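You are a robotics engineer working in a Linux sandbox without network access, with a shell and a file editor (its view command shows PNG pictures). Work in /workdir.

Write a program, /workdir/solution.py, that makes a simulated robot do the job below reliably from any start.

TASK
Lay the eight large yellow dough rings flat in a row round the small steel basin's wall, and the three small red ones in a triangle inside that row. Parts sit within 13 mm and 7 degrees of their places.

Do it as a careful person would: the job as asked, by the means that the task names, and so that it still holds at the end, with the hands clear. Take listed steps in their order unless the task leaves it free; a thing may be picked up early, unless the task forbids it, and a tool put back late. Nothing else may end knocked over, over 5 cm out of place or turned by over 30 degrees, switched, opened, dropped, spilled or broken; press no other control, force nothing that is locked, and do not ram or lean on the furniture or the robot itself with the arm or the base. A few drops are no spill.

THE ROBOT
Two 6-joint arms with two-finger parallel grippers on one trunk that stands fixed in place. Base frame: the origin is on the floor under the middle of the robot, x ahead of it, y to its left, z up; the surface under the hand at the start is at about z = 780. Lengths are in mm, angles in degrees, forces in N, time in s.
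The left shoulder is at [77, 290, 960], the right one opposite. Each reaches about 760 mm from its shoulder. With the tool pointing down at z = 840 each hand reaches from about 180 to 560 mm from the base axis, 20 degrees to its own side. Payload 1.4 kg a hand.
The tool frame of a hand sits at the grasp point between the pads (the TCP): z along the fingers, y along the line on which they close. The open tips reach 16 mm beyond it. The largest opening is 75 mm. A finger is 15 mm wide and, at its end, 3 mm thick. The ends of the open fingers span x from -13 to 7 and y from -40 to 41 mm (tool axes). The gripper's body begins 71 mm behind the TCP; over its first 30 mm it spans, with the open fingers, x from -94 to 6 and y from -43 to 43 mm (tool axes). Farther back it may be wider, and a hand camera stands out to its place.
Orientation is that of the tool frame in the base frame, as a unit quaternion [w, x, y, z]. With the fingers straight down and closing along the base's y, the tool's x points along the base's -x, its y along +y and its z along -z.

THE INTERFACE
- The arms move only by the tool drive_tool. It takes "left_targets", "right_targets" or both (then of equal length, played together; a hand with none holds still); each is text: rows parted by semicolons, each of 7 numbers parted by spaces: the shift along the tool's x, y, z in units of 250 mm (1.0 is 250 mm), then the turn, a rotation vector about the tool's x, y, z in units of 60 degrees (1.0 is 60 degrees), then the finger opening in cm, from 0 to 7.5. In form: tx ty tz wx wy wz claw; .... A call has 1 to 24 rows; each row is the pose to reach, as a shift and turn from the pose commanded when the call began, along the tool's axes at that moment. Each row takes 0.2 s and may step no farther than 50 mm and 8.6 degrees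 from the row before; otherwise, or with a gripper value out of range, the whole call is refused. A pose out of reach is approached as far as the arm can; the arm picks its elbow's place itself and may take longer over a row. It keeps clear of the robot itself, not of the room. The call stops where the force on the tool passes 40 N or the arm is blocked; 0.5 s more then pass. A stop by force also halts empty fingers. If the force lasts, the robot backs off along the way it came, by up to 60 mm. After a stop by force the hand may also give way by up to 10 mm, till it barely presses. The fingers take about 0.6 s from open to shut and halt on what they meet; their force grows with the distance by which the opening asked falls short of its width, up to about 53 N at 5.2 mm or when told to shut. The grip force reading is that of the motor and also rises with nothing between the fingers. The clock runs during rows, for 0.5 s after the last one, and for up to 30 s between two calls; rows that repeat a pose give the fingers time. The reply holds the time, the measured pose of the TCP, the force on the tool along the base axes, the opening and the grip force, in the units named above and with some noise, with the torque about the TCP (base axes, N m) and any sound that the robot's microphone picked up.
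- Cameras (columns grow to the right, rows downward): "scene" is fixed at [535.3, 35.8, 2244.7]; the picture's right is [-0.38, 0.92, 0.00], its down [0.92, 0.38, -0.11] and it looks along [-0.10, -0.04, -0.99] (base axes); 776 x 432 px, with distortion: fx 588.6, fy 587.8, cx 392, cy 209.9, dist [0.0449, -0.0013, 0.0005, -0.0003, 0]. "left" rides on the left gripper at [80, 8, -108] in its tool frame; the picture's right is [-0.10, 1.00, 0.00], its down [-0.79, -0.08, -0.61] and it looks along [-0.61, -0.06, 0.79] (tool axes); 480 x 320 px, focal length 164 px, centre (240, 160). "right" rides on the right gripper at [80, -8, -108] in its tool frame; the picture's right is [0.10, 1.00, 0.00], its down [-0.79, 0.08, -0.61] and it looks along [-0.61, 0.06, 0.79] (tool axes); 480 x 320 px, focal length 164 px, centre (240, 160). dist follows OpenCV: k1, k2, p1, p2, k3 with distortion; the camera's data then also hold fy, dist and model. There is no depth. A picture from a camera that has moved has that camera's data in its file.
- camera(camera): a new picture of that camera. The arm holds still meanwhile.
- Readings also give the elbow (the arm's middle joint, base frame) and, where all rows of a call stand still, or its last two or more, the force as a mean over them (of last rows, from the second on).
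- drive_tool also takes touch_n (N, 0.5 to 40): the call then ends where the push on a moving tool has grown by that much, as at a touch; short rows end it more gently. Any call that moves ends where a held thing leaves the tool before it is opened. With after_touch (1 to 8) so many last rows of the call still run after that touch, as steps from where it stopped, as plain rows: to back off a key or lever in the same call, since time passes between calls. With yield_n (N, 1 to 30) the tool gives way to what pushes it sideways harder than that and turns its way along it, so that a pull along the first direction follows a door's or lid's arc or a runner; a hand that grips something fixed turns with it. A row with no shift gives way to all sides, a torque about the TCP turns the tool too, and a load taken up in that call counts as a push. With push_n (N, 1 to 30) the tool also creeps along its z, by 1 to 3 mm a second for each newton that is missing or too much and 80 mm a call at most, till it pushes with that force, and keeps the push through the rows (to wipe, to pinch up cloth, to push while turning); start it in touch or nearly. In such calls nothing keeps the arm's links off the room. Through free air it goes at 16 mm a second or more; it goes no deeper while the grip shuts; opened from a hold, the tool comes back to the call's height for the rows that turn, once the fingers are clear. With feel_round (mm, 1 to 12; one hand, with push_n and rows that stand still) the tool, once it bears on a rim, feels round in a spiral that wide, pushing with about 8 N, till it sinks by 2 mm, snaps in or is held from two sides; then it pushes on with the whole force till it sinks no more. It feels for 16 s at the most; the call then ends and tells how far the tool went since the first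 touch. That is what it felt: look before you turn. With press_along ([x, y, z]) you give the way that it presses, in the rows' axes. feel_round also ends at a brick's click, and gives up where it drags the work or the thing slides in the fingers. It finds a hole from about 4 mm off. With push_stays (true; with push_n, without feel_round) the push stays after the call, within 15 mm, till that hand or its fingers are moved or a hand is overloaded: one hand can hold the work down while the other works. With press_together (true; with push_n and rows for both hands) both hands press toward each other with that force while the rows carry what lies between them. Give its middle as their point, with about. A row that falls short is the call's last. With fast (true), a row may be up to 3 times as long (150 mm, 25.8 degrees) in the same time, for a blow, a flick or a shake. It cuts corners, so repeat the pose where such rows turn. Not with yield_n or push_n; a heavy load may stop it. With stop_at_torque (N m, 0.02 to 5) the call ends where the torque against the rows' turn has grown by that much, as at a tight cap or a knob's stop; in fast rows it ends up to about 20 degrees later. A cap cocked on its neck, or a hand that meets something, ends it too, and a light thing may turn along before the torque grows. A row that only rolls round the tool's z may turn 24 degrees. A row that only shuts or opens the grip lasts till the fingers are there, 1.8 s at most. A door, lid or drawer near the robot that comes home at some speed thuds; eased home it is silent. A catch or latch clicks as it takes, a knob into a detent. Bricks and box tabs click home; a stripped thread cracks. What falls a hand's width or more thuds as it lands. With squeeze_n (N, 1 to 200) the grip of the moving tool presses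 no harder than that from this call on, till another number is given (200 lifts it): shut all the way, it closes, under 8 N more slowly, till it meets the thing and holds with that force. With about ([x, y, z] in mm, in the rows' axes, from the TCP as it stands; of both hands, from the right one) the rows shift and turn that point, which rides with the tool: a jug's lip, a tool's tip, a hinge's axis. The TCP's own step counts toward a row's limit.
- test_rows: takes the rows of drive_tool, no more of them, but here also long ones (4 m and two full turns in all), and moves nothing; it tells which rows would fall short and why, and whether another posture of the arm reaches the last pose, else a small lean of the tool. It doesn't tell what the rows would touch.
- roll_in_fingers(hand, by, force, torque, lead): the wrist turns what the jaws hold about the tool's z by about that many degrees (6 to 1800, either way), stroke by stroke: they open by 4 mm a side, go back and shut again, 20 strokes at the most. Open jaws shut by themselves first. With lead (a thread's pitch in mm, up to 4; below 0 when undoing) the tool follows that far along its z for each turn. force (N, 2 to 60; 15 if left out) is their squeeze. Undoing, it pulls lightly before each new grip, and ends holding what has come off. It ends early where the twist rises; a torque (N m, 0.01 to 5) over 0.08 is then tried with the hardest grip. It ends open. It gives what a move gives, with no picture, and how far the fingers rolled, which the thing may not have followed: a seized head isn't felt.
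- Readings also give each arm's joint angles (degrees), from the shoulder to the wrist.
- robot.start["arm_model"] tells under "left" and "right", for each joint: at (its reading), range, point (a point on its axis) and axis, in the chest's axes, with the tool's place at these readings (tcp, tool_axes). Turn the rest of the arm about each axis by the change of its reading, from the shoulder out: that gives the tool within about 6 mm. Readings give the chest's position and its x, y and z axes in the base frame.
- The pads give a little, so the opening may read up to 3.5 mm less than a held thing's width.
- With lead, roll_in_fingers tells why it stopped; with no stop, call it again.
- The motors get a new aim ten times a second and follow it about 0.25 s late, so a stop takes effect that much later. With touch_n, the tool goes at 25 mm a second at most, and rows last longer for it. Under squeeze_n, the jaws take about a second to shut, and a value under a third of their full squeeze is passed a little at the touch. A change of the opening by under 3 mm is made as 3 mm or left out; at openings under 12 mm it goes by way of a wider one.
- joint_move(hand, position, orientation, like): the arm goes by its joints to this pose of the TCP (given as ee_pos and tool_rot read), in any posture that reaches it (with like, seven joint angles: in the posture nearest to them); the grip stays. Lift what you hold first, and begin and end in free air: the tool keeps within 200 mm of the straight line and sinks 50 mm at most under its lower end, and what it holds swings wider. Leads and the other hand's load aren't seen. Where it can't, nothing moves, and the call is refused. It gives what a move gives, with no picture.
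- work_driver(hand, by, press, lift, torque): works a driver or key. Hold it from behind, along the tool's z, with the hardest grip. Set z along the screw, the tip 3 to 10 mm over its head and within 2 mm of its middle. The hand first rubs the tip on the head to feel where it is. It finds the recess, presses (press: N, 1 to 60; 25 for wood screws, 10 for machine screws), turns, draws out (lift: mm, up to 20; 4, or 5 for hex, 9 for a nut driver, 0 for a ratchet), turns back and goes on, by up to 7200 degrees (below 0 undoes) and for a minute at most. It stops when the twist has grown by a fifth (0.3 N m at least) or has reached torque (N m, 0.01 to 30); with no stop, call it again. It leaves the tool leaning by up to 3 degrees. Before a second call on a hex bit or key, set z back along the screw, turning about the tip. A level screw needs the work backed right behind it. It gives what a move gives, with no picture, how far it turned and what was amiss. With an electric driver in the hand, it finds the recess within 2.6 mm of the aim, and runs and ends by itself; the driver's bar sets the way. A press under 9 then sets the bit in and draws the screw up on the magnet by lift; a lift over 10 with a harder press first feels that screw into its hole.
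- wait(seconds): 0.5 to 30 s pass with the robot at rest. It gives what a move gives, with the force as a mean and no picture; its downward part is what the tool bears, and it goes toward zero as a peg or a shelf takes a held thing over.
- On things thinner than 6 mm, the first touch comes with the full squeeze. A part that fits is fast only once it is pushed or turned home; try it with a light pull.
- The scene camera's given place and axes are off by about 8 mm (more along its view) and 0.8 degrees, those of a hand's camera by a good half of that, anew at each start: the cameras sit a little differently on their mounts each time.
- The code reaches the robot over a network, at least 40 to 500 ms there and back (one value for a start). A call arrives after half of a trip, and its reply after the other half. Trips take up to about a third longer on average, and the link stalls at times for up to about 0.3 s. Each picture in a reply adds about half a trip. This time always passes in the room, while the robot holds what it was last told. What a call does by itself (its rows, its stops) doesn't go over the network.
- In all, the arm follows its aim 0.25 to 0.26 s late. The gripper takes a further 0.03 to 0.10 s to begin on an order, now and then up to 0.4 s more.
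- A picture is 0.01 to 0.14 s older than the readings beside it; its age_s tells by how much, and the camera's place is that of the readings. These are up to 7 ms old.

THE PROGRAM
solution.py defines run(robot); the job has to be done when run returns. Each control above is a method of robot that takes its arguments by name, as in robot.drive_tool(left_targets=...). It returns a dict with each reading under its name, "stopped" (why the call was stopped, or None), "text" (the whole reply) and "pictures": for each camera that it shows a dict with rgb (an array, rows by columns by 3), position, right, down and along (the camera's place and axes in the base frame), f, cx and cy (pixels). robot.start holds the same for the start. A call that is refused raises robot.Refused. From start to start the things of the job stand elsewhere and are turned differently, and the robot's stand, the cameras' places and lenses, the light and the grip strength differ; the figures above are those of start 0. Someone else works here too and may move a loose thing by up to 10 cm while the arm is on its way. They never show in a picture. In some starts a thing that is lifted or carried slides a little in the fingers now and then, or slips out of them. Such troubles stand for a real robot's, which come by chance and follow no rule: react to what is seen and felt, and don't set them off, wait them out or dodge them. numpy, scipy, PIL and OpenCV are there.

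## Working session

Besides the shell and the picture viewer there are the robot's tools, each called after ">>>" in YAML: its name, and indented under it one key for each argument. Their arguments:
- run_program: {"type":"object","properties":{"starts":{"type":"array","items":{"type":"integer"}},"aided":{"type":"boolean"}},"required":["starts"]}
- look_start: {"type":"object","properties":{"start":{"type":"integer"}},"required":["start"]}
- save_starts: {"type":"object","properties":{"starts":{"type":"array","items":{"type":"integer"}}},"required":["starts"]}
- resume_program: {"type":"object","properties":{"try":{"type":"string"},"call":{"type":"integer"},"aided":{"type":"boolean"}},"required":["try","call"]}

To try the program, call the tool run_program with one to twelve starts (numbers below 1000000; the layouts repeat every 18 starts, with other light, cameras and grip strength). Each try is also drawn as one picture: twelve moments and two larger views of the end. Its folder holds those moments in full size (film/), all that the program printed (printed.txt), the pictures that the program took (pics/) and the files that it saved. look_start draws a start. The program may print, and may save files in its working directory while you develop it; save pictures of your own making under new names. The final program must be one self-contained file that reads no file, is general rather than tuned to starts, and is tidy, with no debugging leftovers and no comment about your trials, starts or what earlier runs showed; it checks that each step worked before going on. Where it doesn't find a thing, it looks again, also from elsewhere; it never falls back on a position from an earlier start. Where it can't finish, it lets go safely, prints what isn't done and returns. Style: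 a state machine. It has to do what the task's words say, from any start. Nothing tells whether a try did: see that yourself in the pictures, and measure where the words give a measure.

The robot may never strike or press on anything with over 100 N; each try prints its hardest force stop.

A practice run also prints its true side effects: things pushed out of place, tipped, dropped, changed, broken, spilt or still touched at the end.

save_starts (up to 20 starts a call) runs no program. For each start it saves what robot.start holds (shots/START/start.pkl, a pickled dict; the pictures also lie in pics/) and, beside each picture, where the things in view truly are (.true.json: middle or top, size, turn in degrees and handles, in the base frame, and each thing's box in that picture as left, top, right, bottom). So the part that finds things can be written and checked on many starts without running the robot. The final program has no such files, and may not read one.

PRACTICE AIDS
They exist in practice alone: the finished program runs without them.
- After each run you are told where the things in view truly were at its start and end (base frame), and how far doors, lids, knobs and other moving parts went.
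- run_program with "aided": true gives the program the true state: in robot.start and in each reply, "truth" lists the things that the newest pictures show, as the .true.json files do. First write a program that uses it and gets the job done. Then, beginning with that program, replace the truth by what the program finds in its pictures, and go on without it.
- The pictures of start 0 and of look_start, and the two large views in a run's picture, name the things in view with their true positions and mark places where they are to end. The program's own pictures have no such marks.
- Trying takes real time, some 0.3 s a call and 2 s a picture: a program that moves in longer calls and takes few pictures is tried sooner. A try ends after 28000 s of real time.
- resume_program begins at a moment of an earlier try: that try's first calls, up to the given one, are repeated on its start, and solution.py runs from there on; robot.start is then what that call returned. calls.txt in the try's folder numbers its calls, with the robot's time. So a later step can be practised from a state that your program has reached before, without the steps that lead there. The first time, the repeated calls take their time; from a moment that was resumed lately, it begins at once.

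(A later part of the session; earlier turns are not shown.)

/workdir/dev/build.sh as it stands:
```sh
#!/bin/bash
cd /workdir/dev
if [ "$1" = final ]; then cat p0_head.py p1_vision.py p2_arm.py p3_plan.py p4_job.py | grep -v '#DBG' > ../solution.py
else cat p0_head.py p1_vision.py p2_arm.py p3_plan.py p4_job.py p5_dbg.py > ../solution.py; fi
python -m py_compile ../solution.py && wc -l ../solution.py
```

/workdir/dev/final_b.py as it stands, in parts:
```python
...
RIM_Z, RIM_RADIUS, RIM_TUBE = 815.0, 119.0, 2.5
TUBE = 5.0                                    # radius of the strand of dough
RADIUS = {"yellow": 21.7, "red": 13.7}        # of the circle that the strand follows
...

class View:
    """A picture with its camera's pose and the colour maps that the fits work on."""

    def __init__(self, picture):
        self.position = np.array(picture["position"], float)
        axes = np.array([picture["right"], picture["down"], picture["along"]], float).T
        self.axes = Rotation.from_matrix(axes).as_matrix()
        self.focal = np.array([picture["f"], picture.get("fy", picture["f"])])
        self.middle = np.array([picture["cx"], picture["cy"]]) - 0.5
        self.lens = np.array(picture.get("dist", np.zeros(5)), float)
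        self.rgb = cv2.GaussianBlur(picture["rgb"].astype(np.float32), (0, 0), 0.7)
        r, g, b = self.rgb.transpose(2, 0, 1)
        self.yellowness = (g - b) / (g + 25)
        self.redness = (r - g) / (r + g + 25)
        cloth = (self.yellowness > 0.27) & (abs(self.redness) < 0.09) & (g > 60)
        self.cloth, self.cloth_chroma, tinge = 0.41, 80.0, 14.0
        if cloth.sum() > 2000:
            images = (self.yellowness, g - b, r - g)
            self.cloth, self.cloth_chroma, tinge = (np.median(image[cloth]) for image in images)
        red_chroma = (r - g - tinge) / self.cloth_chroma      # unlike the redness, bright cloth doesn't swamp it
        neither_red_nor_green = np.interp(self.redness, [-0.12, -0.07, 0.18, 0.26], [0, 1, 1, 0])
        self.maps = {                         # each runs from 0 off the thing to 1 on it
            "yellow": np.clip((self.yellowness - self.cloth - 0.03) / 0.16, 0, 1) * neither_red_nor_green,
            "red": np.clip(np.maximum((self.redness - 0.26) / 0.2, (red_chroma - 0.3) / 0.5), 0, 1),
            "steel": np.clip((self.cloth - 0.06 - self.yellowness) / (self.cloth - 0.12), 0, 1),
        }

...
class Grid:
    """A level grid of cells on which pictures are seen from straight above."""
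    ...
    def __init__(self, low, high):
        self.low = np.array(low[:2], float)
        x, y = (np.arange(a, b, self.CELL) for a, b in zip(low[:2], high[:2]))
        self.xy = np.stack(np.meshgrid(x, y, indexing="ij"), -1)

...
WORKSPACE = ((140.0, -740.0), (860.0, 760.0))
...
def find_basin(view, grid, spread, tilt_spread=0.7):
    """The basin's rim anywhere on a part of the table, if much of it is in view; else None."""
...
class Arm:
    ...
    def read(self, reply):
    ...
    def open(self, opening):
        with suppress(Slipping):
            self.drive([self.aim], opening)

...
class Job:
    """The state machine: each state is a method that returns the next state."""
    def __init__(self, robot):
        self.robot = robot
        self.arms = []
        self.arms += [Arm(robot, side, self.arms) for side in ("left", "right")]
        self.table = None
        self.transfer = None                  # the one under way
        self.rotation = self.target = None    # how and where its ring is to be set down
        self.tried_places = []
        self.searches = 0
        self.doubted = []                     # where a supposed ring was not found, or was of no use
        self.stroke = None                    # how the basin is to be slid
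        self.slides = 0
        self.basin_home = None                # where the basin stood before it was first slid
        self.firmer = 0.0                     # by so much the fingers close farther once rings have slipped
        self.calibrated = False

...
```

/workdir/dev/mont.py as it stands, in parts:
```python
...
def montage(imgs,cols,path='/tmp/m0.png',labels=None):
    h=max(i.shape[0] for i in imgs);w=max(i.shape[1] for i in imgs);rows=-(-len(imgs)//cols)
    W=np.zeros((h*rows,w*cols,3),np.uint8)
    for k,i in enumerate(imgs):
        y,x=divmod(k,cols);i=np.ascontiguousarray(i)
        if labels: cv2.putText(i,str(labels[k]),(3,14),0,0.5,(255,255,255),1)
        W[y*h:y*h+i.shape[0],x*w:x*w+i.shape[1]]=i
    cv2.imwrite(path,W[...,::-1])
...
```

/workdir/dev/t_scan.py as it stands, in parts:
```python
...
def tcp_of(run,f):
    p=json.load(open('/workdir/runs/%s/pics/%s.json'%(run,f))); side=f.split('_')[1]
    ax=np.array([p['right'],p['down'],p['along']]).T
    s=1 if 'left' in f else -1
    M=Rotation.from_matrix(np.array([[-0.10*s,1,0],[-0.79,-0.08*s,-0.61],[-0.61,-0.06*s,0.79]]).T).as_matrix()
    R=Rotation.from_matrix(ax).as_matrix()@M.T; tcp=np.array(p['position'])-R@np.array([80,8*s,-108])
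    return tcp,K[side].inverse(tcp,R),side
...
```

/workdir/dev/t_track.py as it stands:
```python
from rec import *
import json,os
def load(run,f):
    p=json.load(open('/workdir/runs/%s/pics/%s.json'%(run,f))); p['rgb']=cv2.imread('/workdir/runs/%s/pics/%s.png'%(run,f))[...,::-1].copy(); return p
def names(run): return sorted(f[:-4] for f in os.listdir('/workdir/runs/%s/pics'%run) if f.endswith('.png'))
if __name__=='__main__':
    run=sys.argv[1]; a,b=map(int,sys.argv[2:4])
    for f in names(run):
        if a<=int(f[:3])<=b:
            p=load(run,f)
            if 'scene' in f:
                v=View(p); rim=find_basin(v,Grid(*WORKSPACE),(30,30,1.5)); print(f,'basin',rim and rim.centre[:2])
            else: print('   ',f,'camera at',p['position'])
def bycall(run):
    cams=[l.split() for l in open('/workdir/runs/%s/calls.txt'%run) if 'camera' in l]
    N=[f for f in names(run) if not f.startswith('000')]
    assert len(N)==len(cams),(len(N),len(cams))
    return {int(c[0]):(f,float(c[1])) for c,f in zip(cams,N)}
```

```bash
cd /workdir/dev; cat > t_tmp.py <<'E'
from t_scan import *
for run in ('057_start1046','057_start1054'):
    B=bycall(run); seq=[]; last=None
    print(run)
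    for c,(f,t) in B.items():
        if 'scene' in f:
            if c<700 and (run.endswith('1046') or c<140 or c>570):
                rim=find_basin(View(load(run,f)),Grid(*WORKSPACE),(30,30,1.5))
                print(c,'t%.0f'%t,f[:3],'basin',rim.centre[:2],' | '.join('%s%d %s'%(s[3][0],s[0],np.int32(s[1])) for s in seq[:6]))
            seq=[]
        else:
            tcp,j,side=tcp_of(run,f); seq.append((c,tcp,j,side))
E
python3 t_tmp.py | cut -c1-230
```

```text
057_start1046
5 t8 006 basin [ 552.9 -139.9] 
84 t160 100 basin [ 501.7 -159.6] l9 [475 -64 908] | l11 [476 -63 908] | l16 [383 235 903] | l18 [382 235 902] | l24 [374 191 906] | l26 [374 190 907]
99 t194 101 basin [ 501.8 -159.6] l89 [434 226 858]
106 t212 101 basin [ 501.8 -159.6] l104 [521 133 864]
119 t231 102 basin [ 501.7 -159.6] r108 [ 457 -158  904] | l115 [526 355 869]
123 t235 103 basin [ 501.7 -159.7] l121 [441 222 862]
136 t266 104 basin [ 501.7 -159.6] l131 [520 131 864]
140 t270 105 basin [ 501.7 -159.6] l138 [522 354 869]
154 t291 105 basin [ 552.9 -139.9] l149 [564 225 864]
156 t294 106 basin [ 501.8 -159.6] 
166 t311 106 basin [ 501.8 -159.6] l158 [436 219 859]
174 t332 107 basin [ 501.7 -159.6] l170 [523 123 863]
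181 t347 108 basin [ 501.7 -159.6] l178 [521 350 865]
189 t368 109 basin [ 501.7 -159.6] l186 [435 223 859]
197 t391 110 basin [ 501.8 -159.6] l194 [566 224 873]
206 t416 111 basin [ 501.7 -159.6] l202 [519 134 862]
219 t451 112 basin [ 501.7 -159.6] l211 [437 222 860] | r214 [ 483 -184  852]
228 t475 112 basin [ 501.7 -159.6] l223 [529 350 865]
236 t496 113 basin [ 501.7 -159.6] l231 [522 129 862]
245 t521 114 basin [ 501.7 -159.6] l239 [434 224 862]
254 t544 115 basin [ 501.7 -159.6] l249 [566 228 867]
262 t563 116 basin [ 501.8 -159.6] l257 [523 350 866]
270 t582 117 basin [ 501.7 -159.6] l265 [518 129 863]
278 t601 118 basin [ 501.7 -159.6] l273 [564 228 869]
286 t623 118 basin [ 501.7 -159.6] l281 [530 351 866]
294 t645 119 basin [ 501.7 -159.6] l289 [568 223 875]
303 t668 120 basin [ 501.7 -159.6] l298 [568 229 869]
311 t690 121 basin [ 501.7 -159.6] l306 [569 226 876]
319 t712 122 basin [ 501.8 -159.6] l314 [567 228 865]
341 t771 123 basin [ 501.7 -159.7] l322 [267 419 897] | l327 [258 259 922] | l331 [343 277 889] | l337 [504 279 882]
456 t1048 134 basin [ 501.8 -159.6] l346 [458  50 886] | l349 [316  98 879] | l354 [194 115 906] | r357 [ 270 -427  880] | r362 [ 252 -284  911] | r365 [ 343 -296  871]
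463 t1063 135 basin [ 501.7 -159.6] l460 [439 220 860]
471 t1084 136 basin [ 501.8 -159.6] l468 [523 126 861]
481 t1110 136 basin [ 501.8 -159.6] l477 [525 356 864]
491 t1137 137 basin [ 501.7 -159.6] l487 [436 226 860]
518 t1210 159 basin [ 501.7 -159.7] l496 [517 128 860] | r500 [425  44 860] | r506 [ 575 -168  862] | r510 [ 583 -172  827] | r515 [ 582 -172  813]
552 t1297 198 basin [ 501.8 -159.6] r524 [517  13 857] | r528 [519  26 834] | r533 [525  19 818] | r536 [521  23 861] | r541 [ 557 -220  861] | r544 [ 560 -222  827]
570 t1345 214 basin [ 501.7 -159.6] r558 [ 509 -188  876] | r562 [ 491 -209  854] | r567 [ 518 -224  874]
578 t1363 223 basin [ 501.7 -159.6] l574 [434 138 861]
586 t1376 232 basin [ 501.7 -159.7] l582 [437 220 859]
594 t1390 242 basin [ 501.7 -159.6] l590 [519 127 857]
604 t1412 250 basin [ 501.7 -159.7] l598 [387 324 861]
612 t1425 260 basin [ 501.7 -159.7] l608 [527 358 868]
620 t1440 268 basin [ 501.7 -159.6] l616 [434 135 860]
628 t1453 276 basin [ 501.7 -159.6] l624 [437 222 859]
638 t1475 287 basin [ 501.7 -159.7] l634 [519 131 863]
646 t1487 295 basin [ 501.7 -159.7] l642 [386 324 865]
654 t1502 303 basin [ 501.7 -159.7] l650 [525 349 867]
664 t1524 311 basin [ 501.7 -159.7] l658 [433 134 859]
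672 t1537 319 basin [ 501.7 -159.7] l668 [437 221 859]
680 t1551 327 basin [ 501.7 -159.7] l676 [519 126 868]
688 t1564 336 basin [ 501.7 -159.6] l684 [527 352 867]
696 t1584 344 basin [ 501.7 -159.7] l691 [434 136 860]
057_start1054
5 t10 006 basin [ 490.3 -166. ] 
75 t176 096 basin [ 490.3 -166. ] l9 [417 -84 910] | l11 [417 -84 910] | l16 [377 235 906] | l18 [377 235 905] | l24 [364 195 902] | l28 [399  75 904]
111 t248 138 basin [ 575.6 -139.6] r80 [423  52 867] | r82 [419  58 841] | r84 [418  59 828] | r91 [419  59 868] | r95 [ 574 -151  865] | r100 [412  49 864]
126 t288 155 basin [ 516.  -157.4] r116 [ 515 -142  870]
596 t1246 647 basin [ 516.7 -152.6] r568 [ 506 -524  864] | r570 [ 497 -528  836] | r572 [ 501 -525  825] | r579 [ 503 -526  867] | r585 [ 514 -116  858] | r587 [ 514 -109  826]
611 t1285 662 basin [ 580.5 -140.8] r601 [ 453 -151  863]
```

View /workdir/runs/057_start1046/film.png

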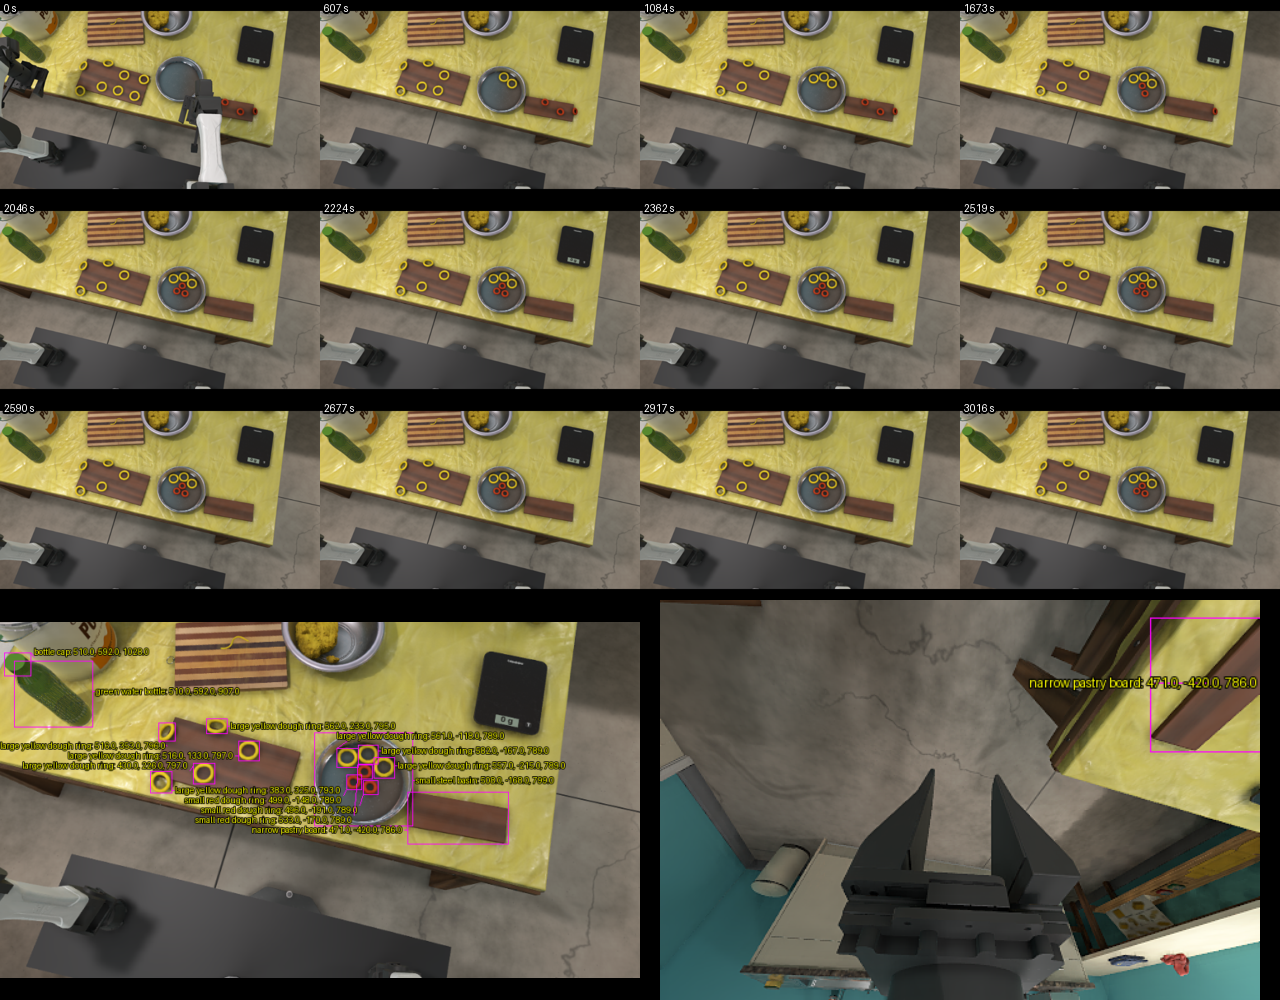

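```bash
cd /workdir/dev; cat > t_tmp.py <<'E'
from t_scan import *
run='057_start1046'
N=sorted(names(run),key=lambda f:int(f.split('_')[0]))
L=[f for f in N if 'left' in f]; R=[f for f in N if 'right' in f]
ims=[];lab=[]
for f in [L[1],L[3],L[10],L[11],L[12],R[12]]:
    p=load(run,f); v=View(p); print(f,'cloth',v.cloth,v.cloth_chroma, tcp_of(run,f)[0])
    ims+=[p['rgb'],np.uint8(255*np.dstack([v.maps['red'],v.maps['yellow'],v.maps['steel']]))]; lab+=[f,f]
    r,g,b=v.rgb.transpose(2,0,1); m=(v.yellowness>0.27)&(g>60)
    print('   redness pct of yellowish',np.percentile(v.redness[m],[5,25,50,75,95])*100,'yellowness',np.percentile(v.yellowness[m],[5,25,50,75,95,99])*100)
    m=v.yellowness>np.percentile(v.yellowness,98); print('   top yellow redness',np.percentile(v.redness[m],[5,50,95])*100, v.rgb[m].mean(0))
montage(ims,4,labels=lab)
E
python3 t_tmp.py
```

```text
012_left cloth 0.41 80.0 [475.9 -64.3 908.8]
   redness pct of yellowish [-16.6 -15.4 -14.8 -14.3 -11.9] yellowness [27.2 28.2 29.8 31.7 55.  64.3]
   top yellow redness [-16.1 -14.  -10.2] [127.1 170.1  85.1]
021_left cloth 0.41 80.0 [383.6 235.4 903.2]
   redness pct of yellowish [-15.3 -14.7 -14.  -12.   -9.9] yellowness [27.3 28.8 31.3 42.5 62.3 64.6]
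   top yellow redness [-12.9 -11.3  -9.7] [126.  161.3  54.6]
219_left cloth 0.41 80.0 [434.2 138.2 861.2]
   redness pct of yellowish [-28.1 -15.1 -14.5 -14.  -10.9] yellowness [27.4 28.7 30.7 33.1 60.5 71. ]
   top yellow redness [-12.5 -11.3  10. ] [128.8 156.1  44.2]
228_left cloth 0.41 80.0 [437.7 220.5 859.9]
   redness pct of yellowish [-15.6 -14.8 -13.9 -12.5 -10.7] yellowness [27.4 29.1 31.4 49.3 62.8 64.3]
   top yellow redness [-13.4 -12.1 -10.7] [119.5 155.6  42.4]
237_left cloth 0.41 80.0 [519.6 128.  857.4]
   redness pct of yellowish [-16.2 -15.3 -14.7 -13.9 -11. ] yellowness [27.4 28.8 30.9 34.  60.7 62.7]
   top yellow redness [-13.2 -11.7 -10.2] [128.9 166.3  51.3]
129_right cloth 0.38692164 71.22476 [430.8  37.7 857.8]
   redness pct of yellowish [-0.6  1.8  2.4  3.1  6.4] yellowness [29.7 34.8 38.5 41.2 59.9 67.2]
   top yellow redness [4.1 5.7 8.6] [151.1 133.   33.6]
```

View /tmp/m0.png

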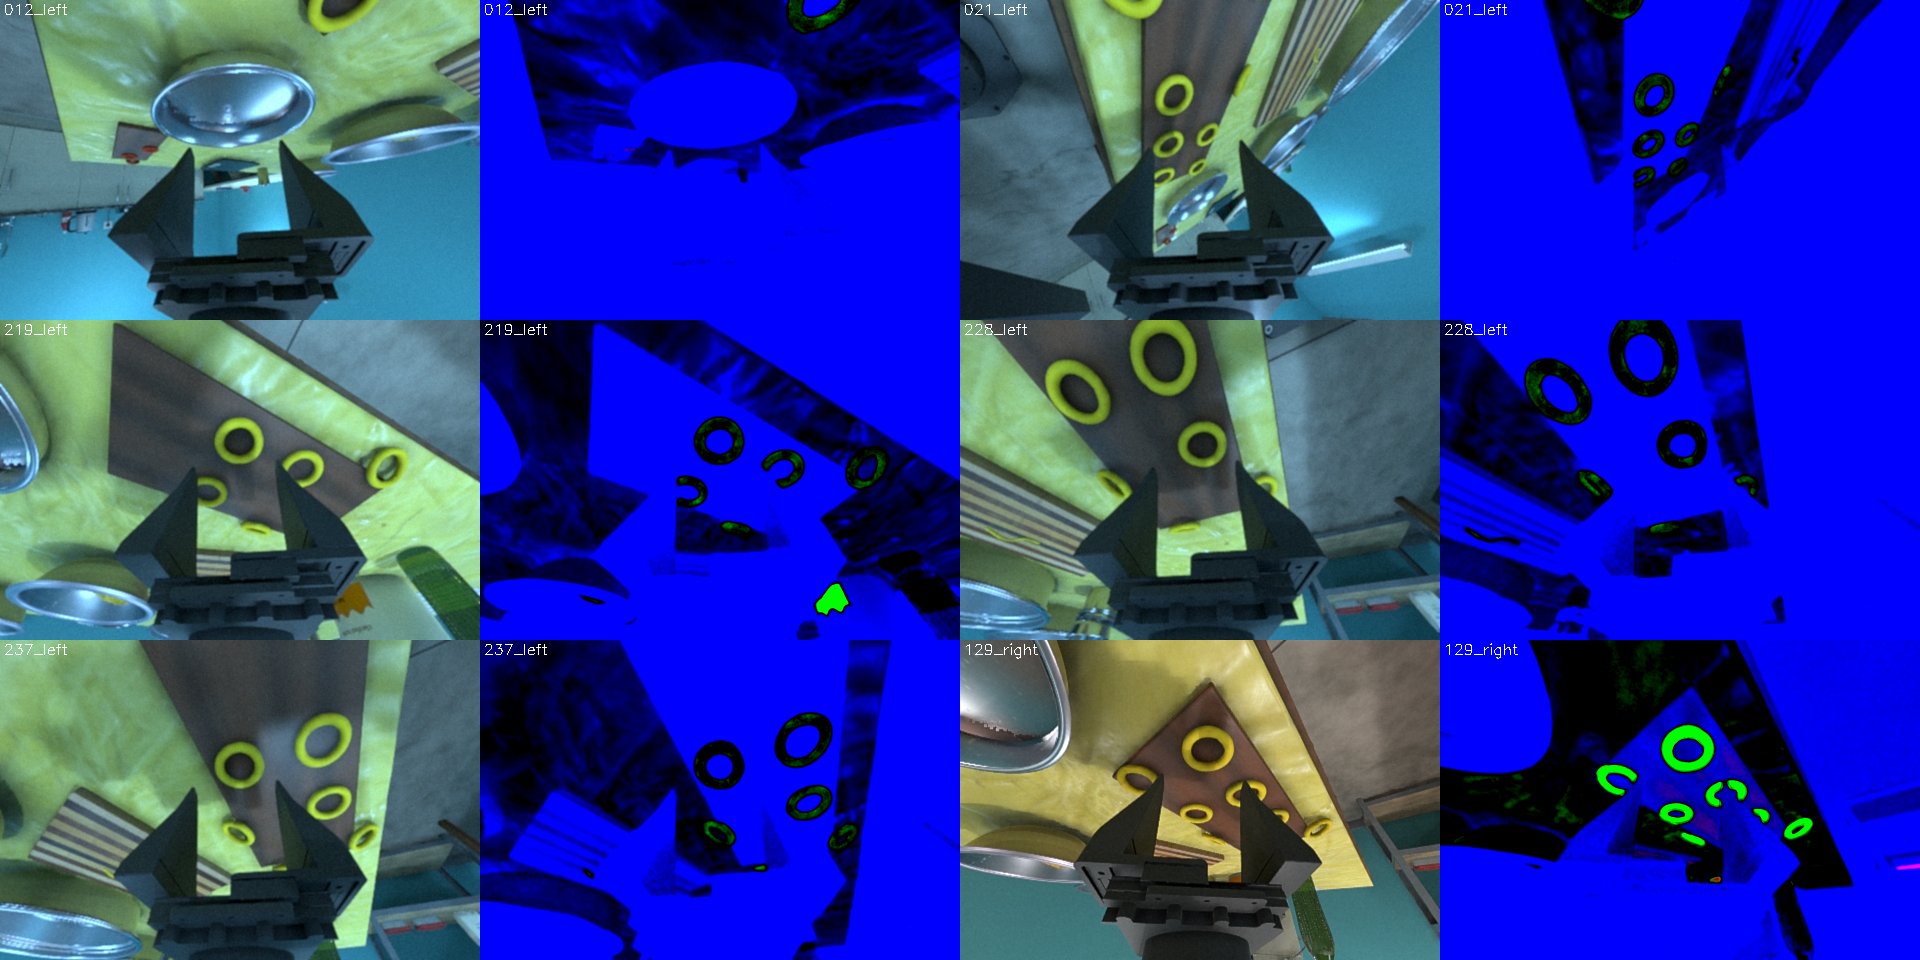

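```bash
cd /workdir/dev; cat > t_cast.py <<'E'
import glob,os,cv2,numpy as np
np.set_printoptions(precision=2,suppress=True,linewidth=200)
seen={};
for d in sorted(glob.glob('/workdir/runs/*_start*'))+sorted(glob.glob('/workdir/shots/*')):
    n=int(d.split('start')[-1]) if 'runs' in d else int(os.path.basename(d))
    if all(os.path.exists(d+'/pics/000_%s.png'%c) for c in ('left','right','scene')): seen[n]=d
def est(f):
    rgb=cv2.GaussianBlur(cv2.imread(f)[...,::-1].astype(np.float32),(0,0),0.7); r,g,b=rgb.transpose(2,0,1)
    y=(g-b)/(g+25); red=(r-g)/(r+g+25)
    m=(y>0.15)&(abs(red)<0.25)&(g>60)
    c=np.median(rgb[m]/g[m][:,None],0)
    return c[0],c[2],m.sum()
S={c:[] for c in ('left','right','scene')}
for n,d in seen.items():
    for c in S: S[c].append((n,*est(d+'/pics/000_%s.png'%c)))
for c,v in S.items():
    v=np.array(v); print(c,len(v),'r/g',np.percentile(v[:,1],[0,2,10,50,90,98,100]),'b/g',np.percentile(v[:,2],[0,2,10,50,90,98,100]),'n',np.percentile(v[:,3],[0,5,50]))
    for k in (1,2):
        o=np.argsort(v[:,k]); print('    ',[(int(a[0]),round(float(a[1]),2),round(float(a[2]),2),'runs' in seen[int(a[0])]) for a in v[np.r_[o[:5],o[-5:]]]])
for run in ('057_start1046','057_start1054'):
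    F=sorted(glob.glob('/workdir/runs/%s/pics/*_left.png'%run))[:60:6]; print(np.array([est(f)[:2] for f in F]).T)
E
time python3 t_cast.py; grep -n "View(" p1_vision.py p2_arm.py p3_plan.py p4_job.py
```

```text
left 142 r/g [0.73 1.   1.03 1.08 1.12 1.15 1.22] b/g [0.48 0.5  0.51 0.53 0.57 0.59 0.67] n [38215.   40897.85 59892.  ]
     [(1046, 0.73, 0.67, True), (715, 1.0, 0.57, True), (1026, 1.0, 0.54, True), (228, 1.0, 0.58, True), (265, 1.0, 0.56, True), (723, 1.15, 0.49, True), (216, 1.15, 0.5, True), (471, 1.16, 0.5, False), (701, 1.18, 0.53, True), (256, 1.22, 0.51, True)]
     [(345, 1.12, 0.48, False), (723, 1.15, 0.49, True), (1023, 1.11, 0.5, True), (255, 1.1, 0.5, True), (471, 1.16, 0.5, False), (703, 1.07, 0.58, True), (6, 1.02, 0.59, False), (11, 1.07, 0.59, False), (13, 1.04, 0.59, False), (1046, 0.73, 0.67, True)]
right 142 r/g [0.99 1.01 1.03 1.08 1.12 1.14 1.16] b/g [0.48 0.5  0.51 0.55 0.57 0.59 0.6 ] n [25219.  34055.6 53053. ]
     [(1049, 0.99, 0.57, True), (706, 1.0, 0.6, True), (724, 1.01, 0.55, True), (217, 1.01, 0.57, True), (185, 1.01, 0.58, True), (708, 1.14, 0.55, True), (711, 1.14, 0.59, True), (435, 1.15, 0.52, False), (266, 1.16, 0.5, True), (1014, 1.16, 0.5, True)]
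     [(723, 1.1, 0.48, True), (705, 1.12, 0.49, True), (1014, 1.16, 0.5, True), (266, 1.16, 0.5, True), (77, 1.12, 0.5, True), (131, 1.04, 0.59, True), (711, 1.14, 0.59, True), (706, 1.0, 0.6, True), (11, 1.05, 0.6, False), (6, 1.03, 0.6, False)]
scene 142 r/g [0.96 1.   1.03 1.08 1.12 1.14 1.18] b/g [0.49 0.49 0.51 0.54 0.57 0.58 0.62] n [ 99191.   104775.05 125365.  ]
     [(217, 0.96, 0.57, True), (489, 0.99, 0.55, False), (543, 0.99, 0.55, False), (268, 1.0, 0.57, True), (262, 1.0, 0.55, True), (238, 1.13, 0.51, True), (256, 1.13, 0.52, True), (23, 1.14, 0.52, True), (251, 1.15, 0.51, True), (435, 1.18, 0.56, False)]
     [(1056, 1.13, 0.49, True), (1026, 1.12, 0.49, True), (219, 1.12, 0.49, True), (720, 1.13, 0.49, True), (1014, 1.11, 0.49, True), (1027, 1.08, 0.58, True), (507, 1.09, 0.58, False), (706, 1.1, 0.59, True), (6, 1.07, 0.59, False), (1012, 1.13, 0.62, True)]
[[0.73 0.73 0.72 0.73 0.73 0.73 0.73 0.73 0.72 0.73]
 [0.67 0.68 0.66 0.69 0.67 0.66 0.67 0.68 0.69 0.67]]
[[1.07 1.08 1.06 1.18 1.1  1.06 1.06 1.06]
 [0.55 0.58 0.57 0.64 0.59 0.57 0.56 0.55]]
p2_arm.py:147:        view = View(robot.start["pictures"][side])
p2_arm.py:386:        view = View(self.robot.camera(camera=self.side)["pictures"][self.side])
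p4_job.py:65:            view = View(self.robot.camera(camera="scene")["pictures"]["scene"])
real	0m9.694s
user	0m8.518s
sys	0m0.655s
```

```bash
cd /workdir/dev; python3 - <<'E'
def edit(f,*pairs):
    s=open(f).read()
    for a,b in pairs:
        assert s.count(a)==1,a
        s=s.replace(a,b)
    open(f,'w').write(s)
edit('p0_head.py',('''TUBE = 5.0     ''','''CLOTH_COLOUR = np.array([1.06, 1.0, 0.51])    # of the yellow tablecloth
TUBE = 5.0     '''))
edit('p1_vision.py',('''class View:
''','''def white_balance(picture):
    """A camera's gains that undo a strong colour cast, as the tablecloth shows it; a slight one does no harm."""
    rgb = cv2.GaussianBlur(picture["rgb"].astype(np.float32), (0, 0), 2)
    chroma = rgb[..., 1] - rgb[..., 2]
    cloth = np.maximum(np.median(rgb[chroma >= np.percentile(chroma, 85)], 0), 1)
    gains = CLOTH_COLOUR * cloth[1] / cloth
    return np.float32(gains if np.any(abs(np.log(gains)) > (0.14, 1, 0.2)) else np.ones(3))


class View:
'''),('def __init__(self, picture):','def __init__(self, picture, gains):'),
('''        self.rgb = cv2.GaussianBlur(picture["rgb"].astype(np.float32), (0, 0), 0.7)
''','''        balanced = np.minimum(picture["rgb"] * gains, 255 * gains.min())      # glare stays white
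        self.rgb = cv2.GaussianBlur(balanced.astype(np.float32), (0, 0), 0.7)
'''))
edit('p2_arm.py',('''        view = View(robot.start["pictures"][side])
''','''        self.gains = white_balance(robot.start["pictures"][side])
        view = View(robot.start["pictures"][side], self.gains)
'''),('["pictures"][self.side])','["pictures"][self.side], self.gains)'))
edit('p4_job.py',('["pictures"]["scene"])','["pictures"]["scene"], self.gains)'),
('''        self.table = None
        self.transfer = None ''','''        self.gains = white_balance(robot.start["pictures"]["scene"])
        self.table = None
        self.transfer = None '''))
E
./build.sh final; cat > t_wb.py <<'E'
import glob,os,sys,json,pickle
sys.path.insert(0,'/workdir')
from solution import *
import final_b
from mont import montage
np.set_printoptions(precision=2,suppress=True,linewidth=200)
def load(d,f):
    p=json.load(open('%s/pics/%s.json'%(d,f))); p['rgb']=cv2.imread('%s/pics/%s.png'%(d,f))[...,::-1].copy(); return p
seen={}
for d in sorted(glob.glob('/workdir/runs/*_start*'))+sorted(glob.glob('/workdir/shots/*')):
    n=int(d.split('start')[-1]) if 'runs' in d else int(os.path.basename(d))
    if all(os.path.exists(d+'/pics/000_%s.png'%c) for c in ('left','right','scene')): seen[n]=d
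C=[]
for n,d in seen.items():
    for c in ('left','right','scene'):
        p=load(d,'000_'+c); g=white_balance(p)
        rgb=cv2.GaussianBlur(p["rgb"].astype(np.float32),(0,0),2); ch=rgb[...,1]-rgb[...,2]; cl=np.median(rgb[ch>=np.percentile(ch,85)],0); C.append(cl/cl[1])
        if (g!=1).any(): print(n,c,g)
print(np.percentile(C,[0,0.3,2,50,98,99.7,100],axis=0).T)
d='/workdir/runs/057_start1054'; p=load(d,'000_left'); a,b=View(p,white_balance(p)),final_b.View(p); print('identical',(a.rgb==b.rgb).all(),a.rgb.dtype,all((a.maps[k]==b.maps[k]).all() for k in a.maps))
d='/workdir/runs/057_start1046'; g=white_balance(load(d,'000_left')); ims=[]
for f in ('012_left','219_left','228_left','237_left'):
    v=View(load(d,f),g); print(v.cloth,v.cloth_chroma); ims+=[np.uint8(v.rgb),np.uint8(255*np.dstack([v.maps['red'],v.maps['yellow'],v.maps['steel']]))]
montage(ims,4)
st=pickle.load(open(sorted(glob.glob('/workdir/shots/*/start.pkl'))[0],'rb')); j=Job(type('R',(),{'start':st})); print(j.gains,j.arms[0].gains)
E
python3 t_wb.py; for r in ../runs/05[457]*; do n=${r##*start}; echo "$((n%18)) $(wc -l < $r/calls.txt)"; done | sort -n | awk '{a[$1]=a[$1]" "$2} END{for(k=0;k<18;k++) print k":"a[k]}' | tr '\n' ';'; awk 'length>120' ../solution.py
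```

```text
1858 ../solution.py
1046 left [1.44 1.   0.8 ]
[[0.74 0.97 1.   1.08 1.14 1.17 1.21]
 [1.   1.   1.   1.   1.   1.   1.  ]
 [0.45 0.46 0.47 0.52 0.57 0.59 0.64]]
identical True float32 True
0.3786729 72.53539
0.38370162 77.38356
0.3983661 81.154175
0.38915837 72.43144
[1. 1. 1.] [1. 1. 1.]
0: 546 561 626;1: 556 568 638;2: 1344 554 582;3: 616 630;4: 417;5: 496 560;6: 492 534;7: 447 489;8: 590 622 658;9: 618 629 723;10: 496 611;11: 487;12: 671 753 768;13: 391;14: 488 490;15: 476;16: 448;17: 413;
```

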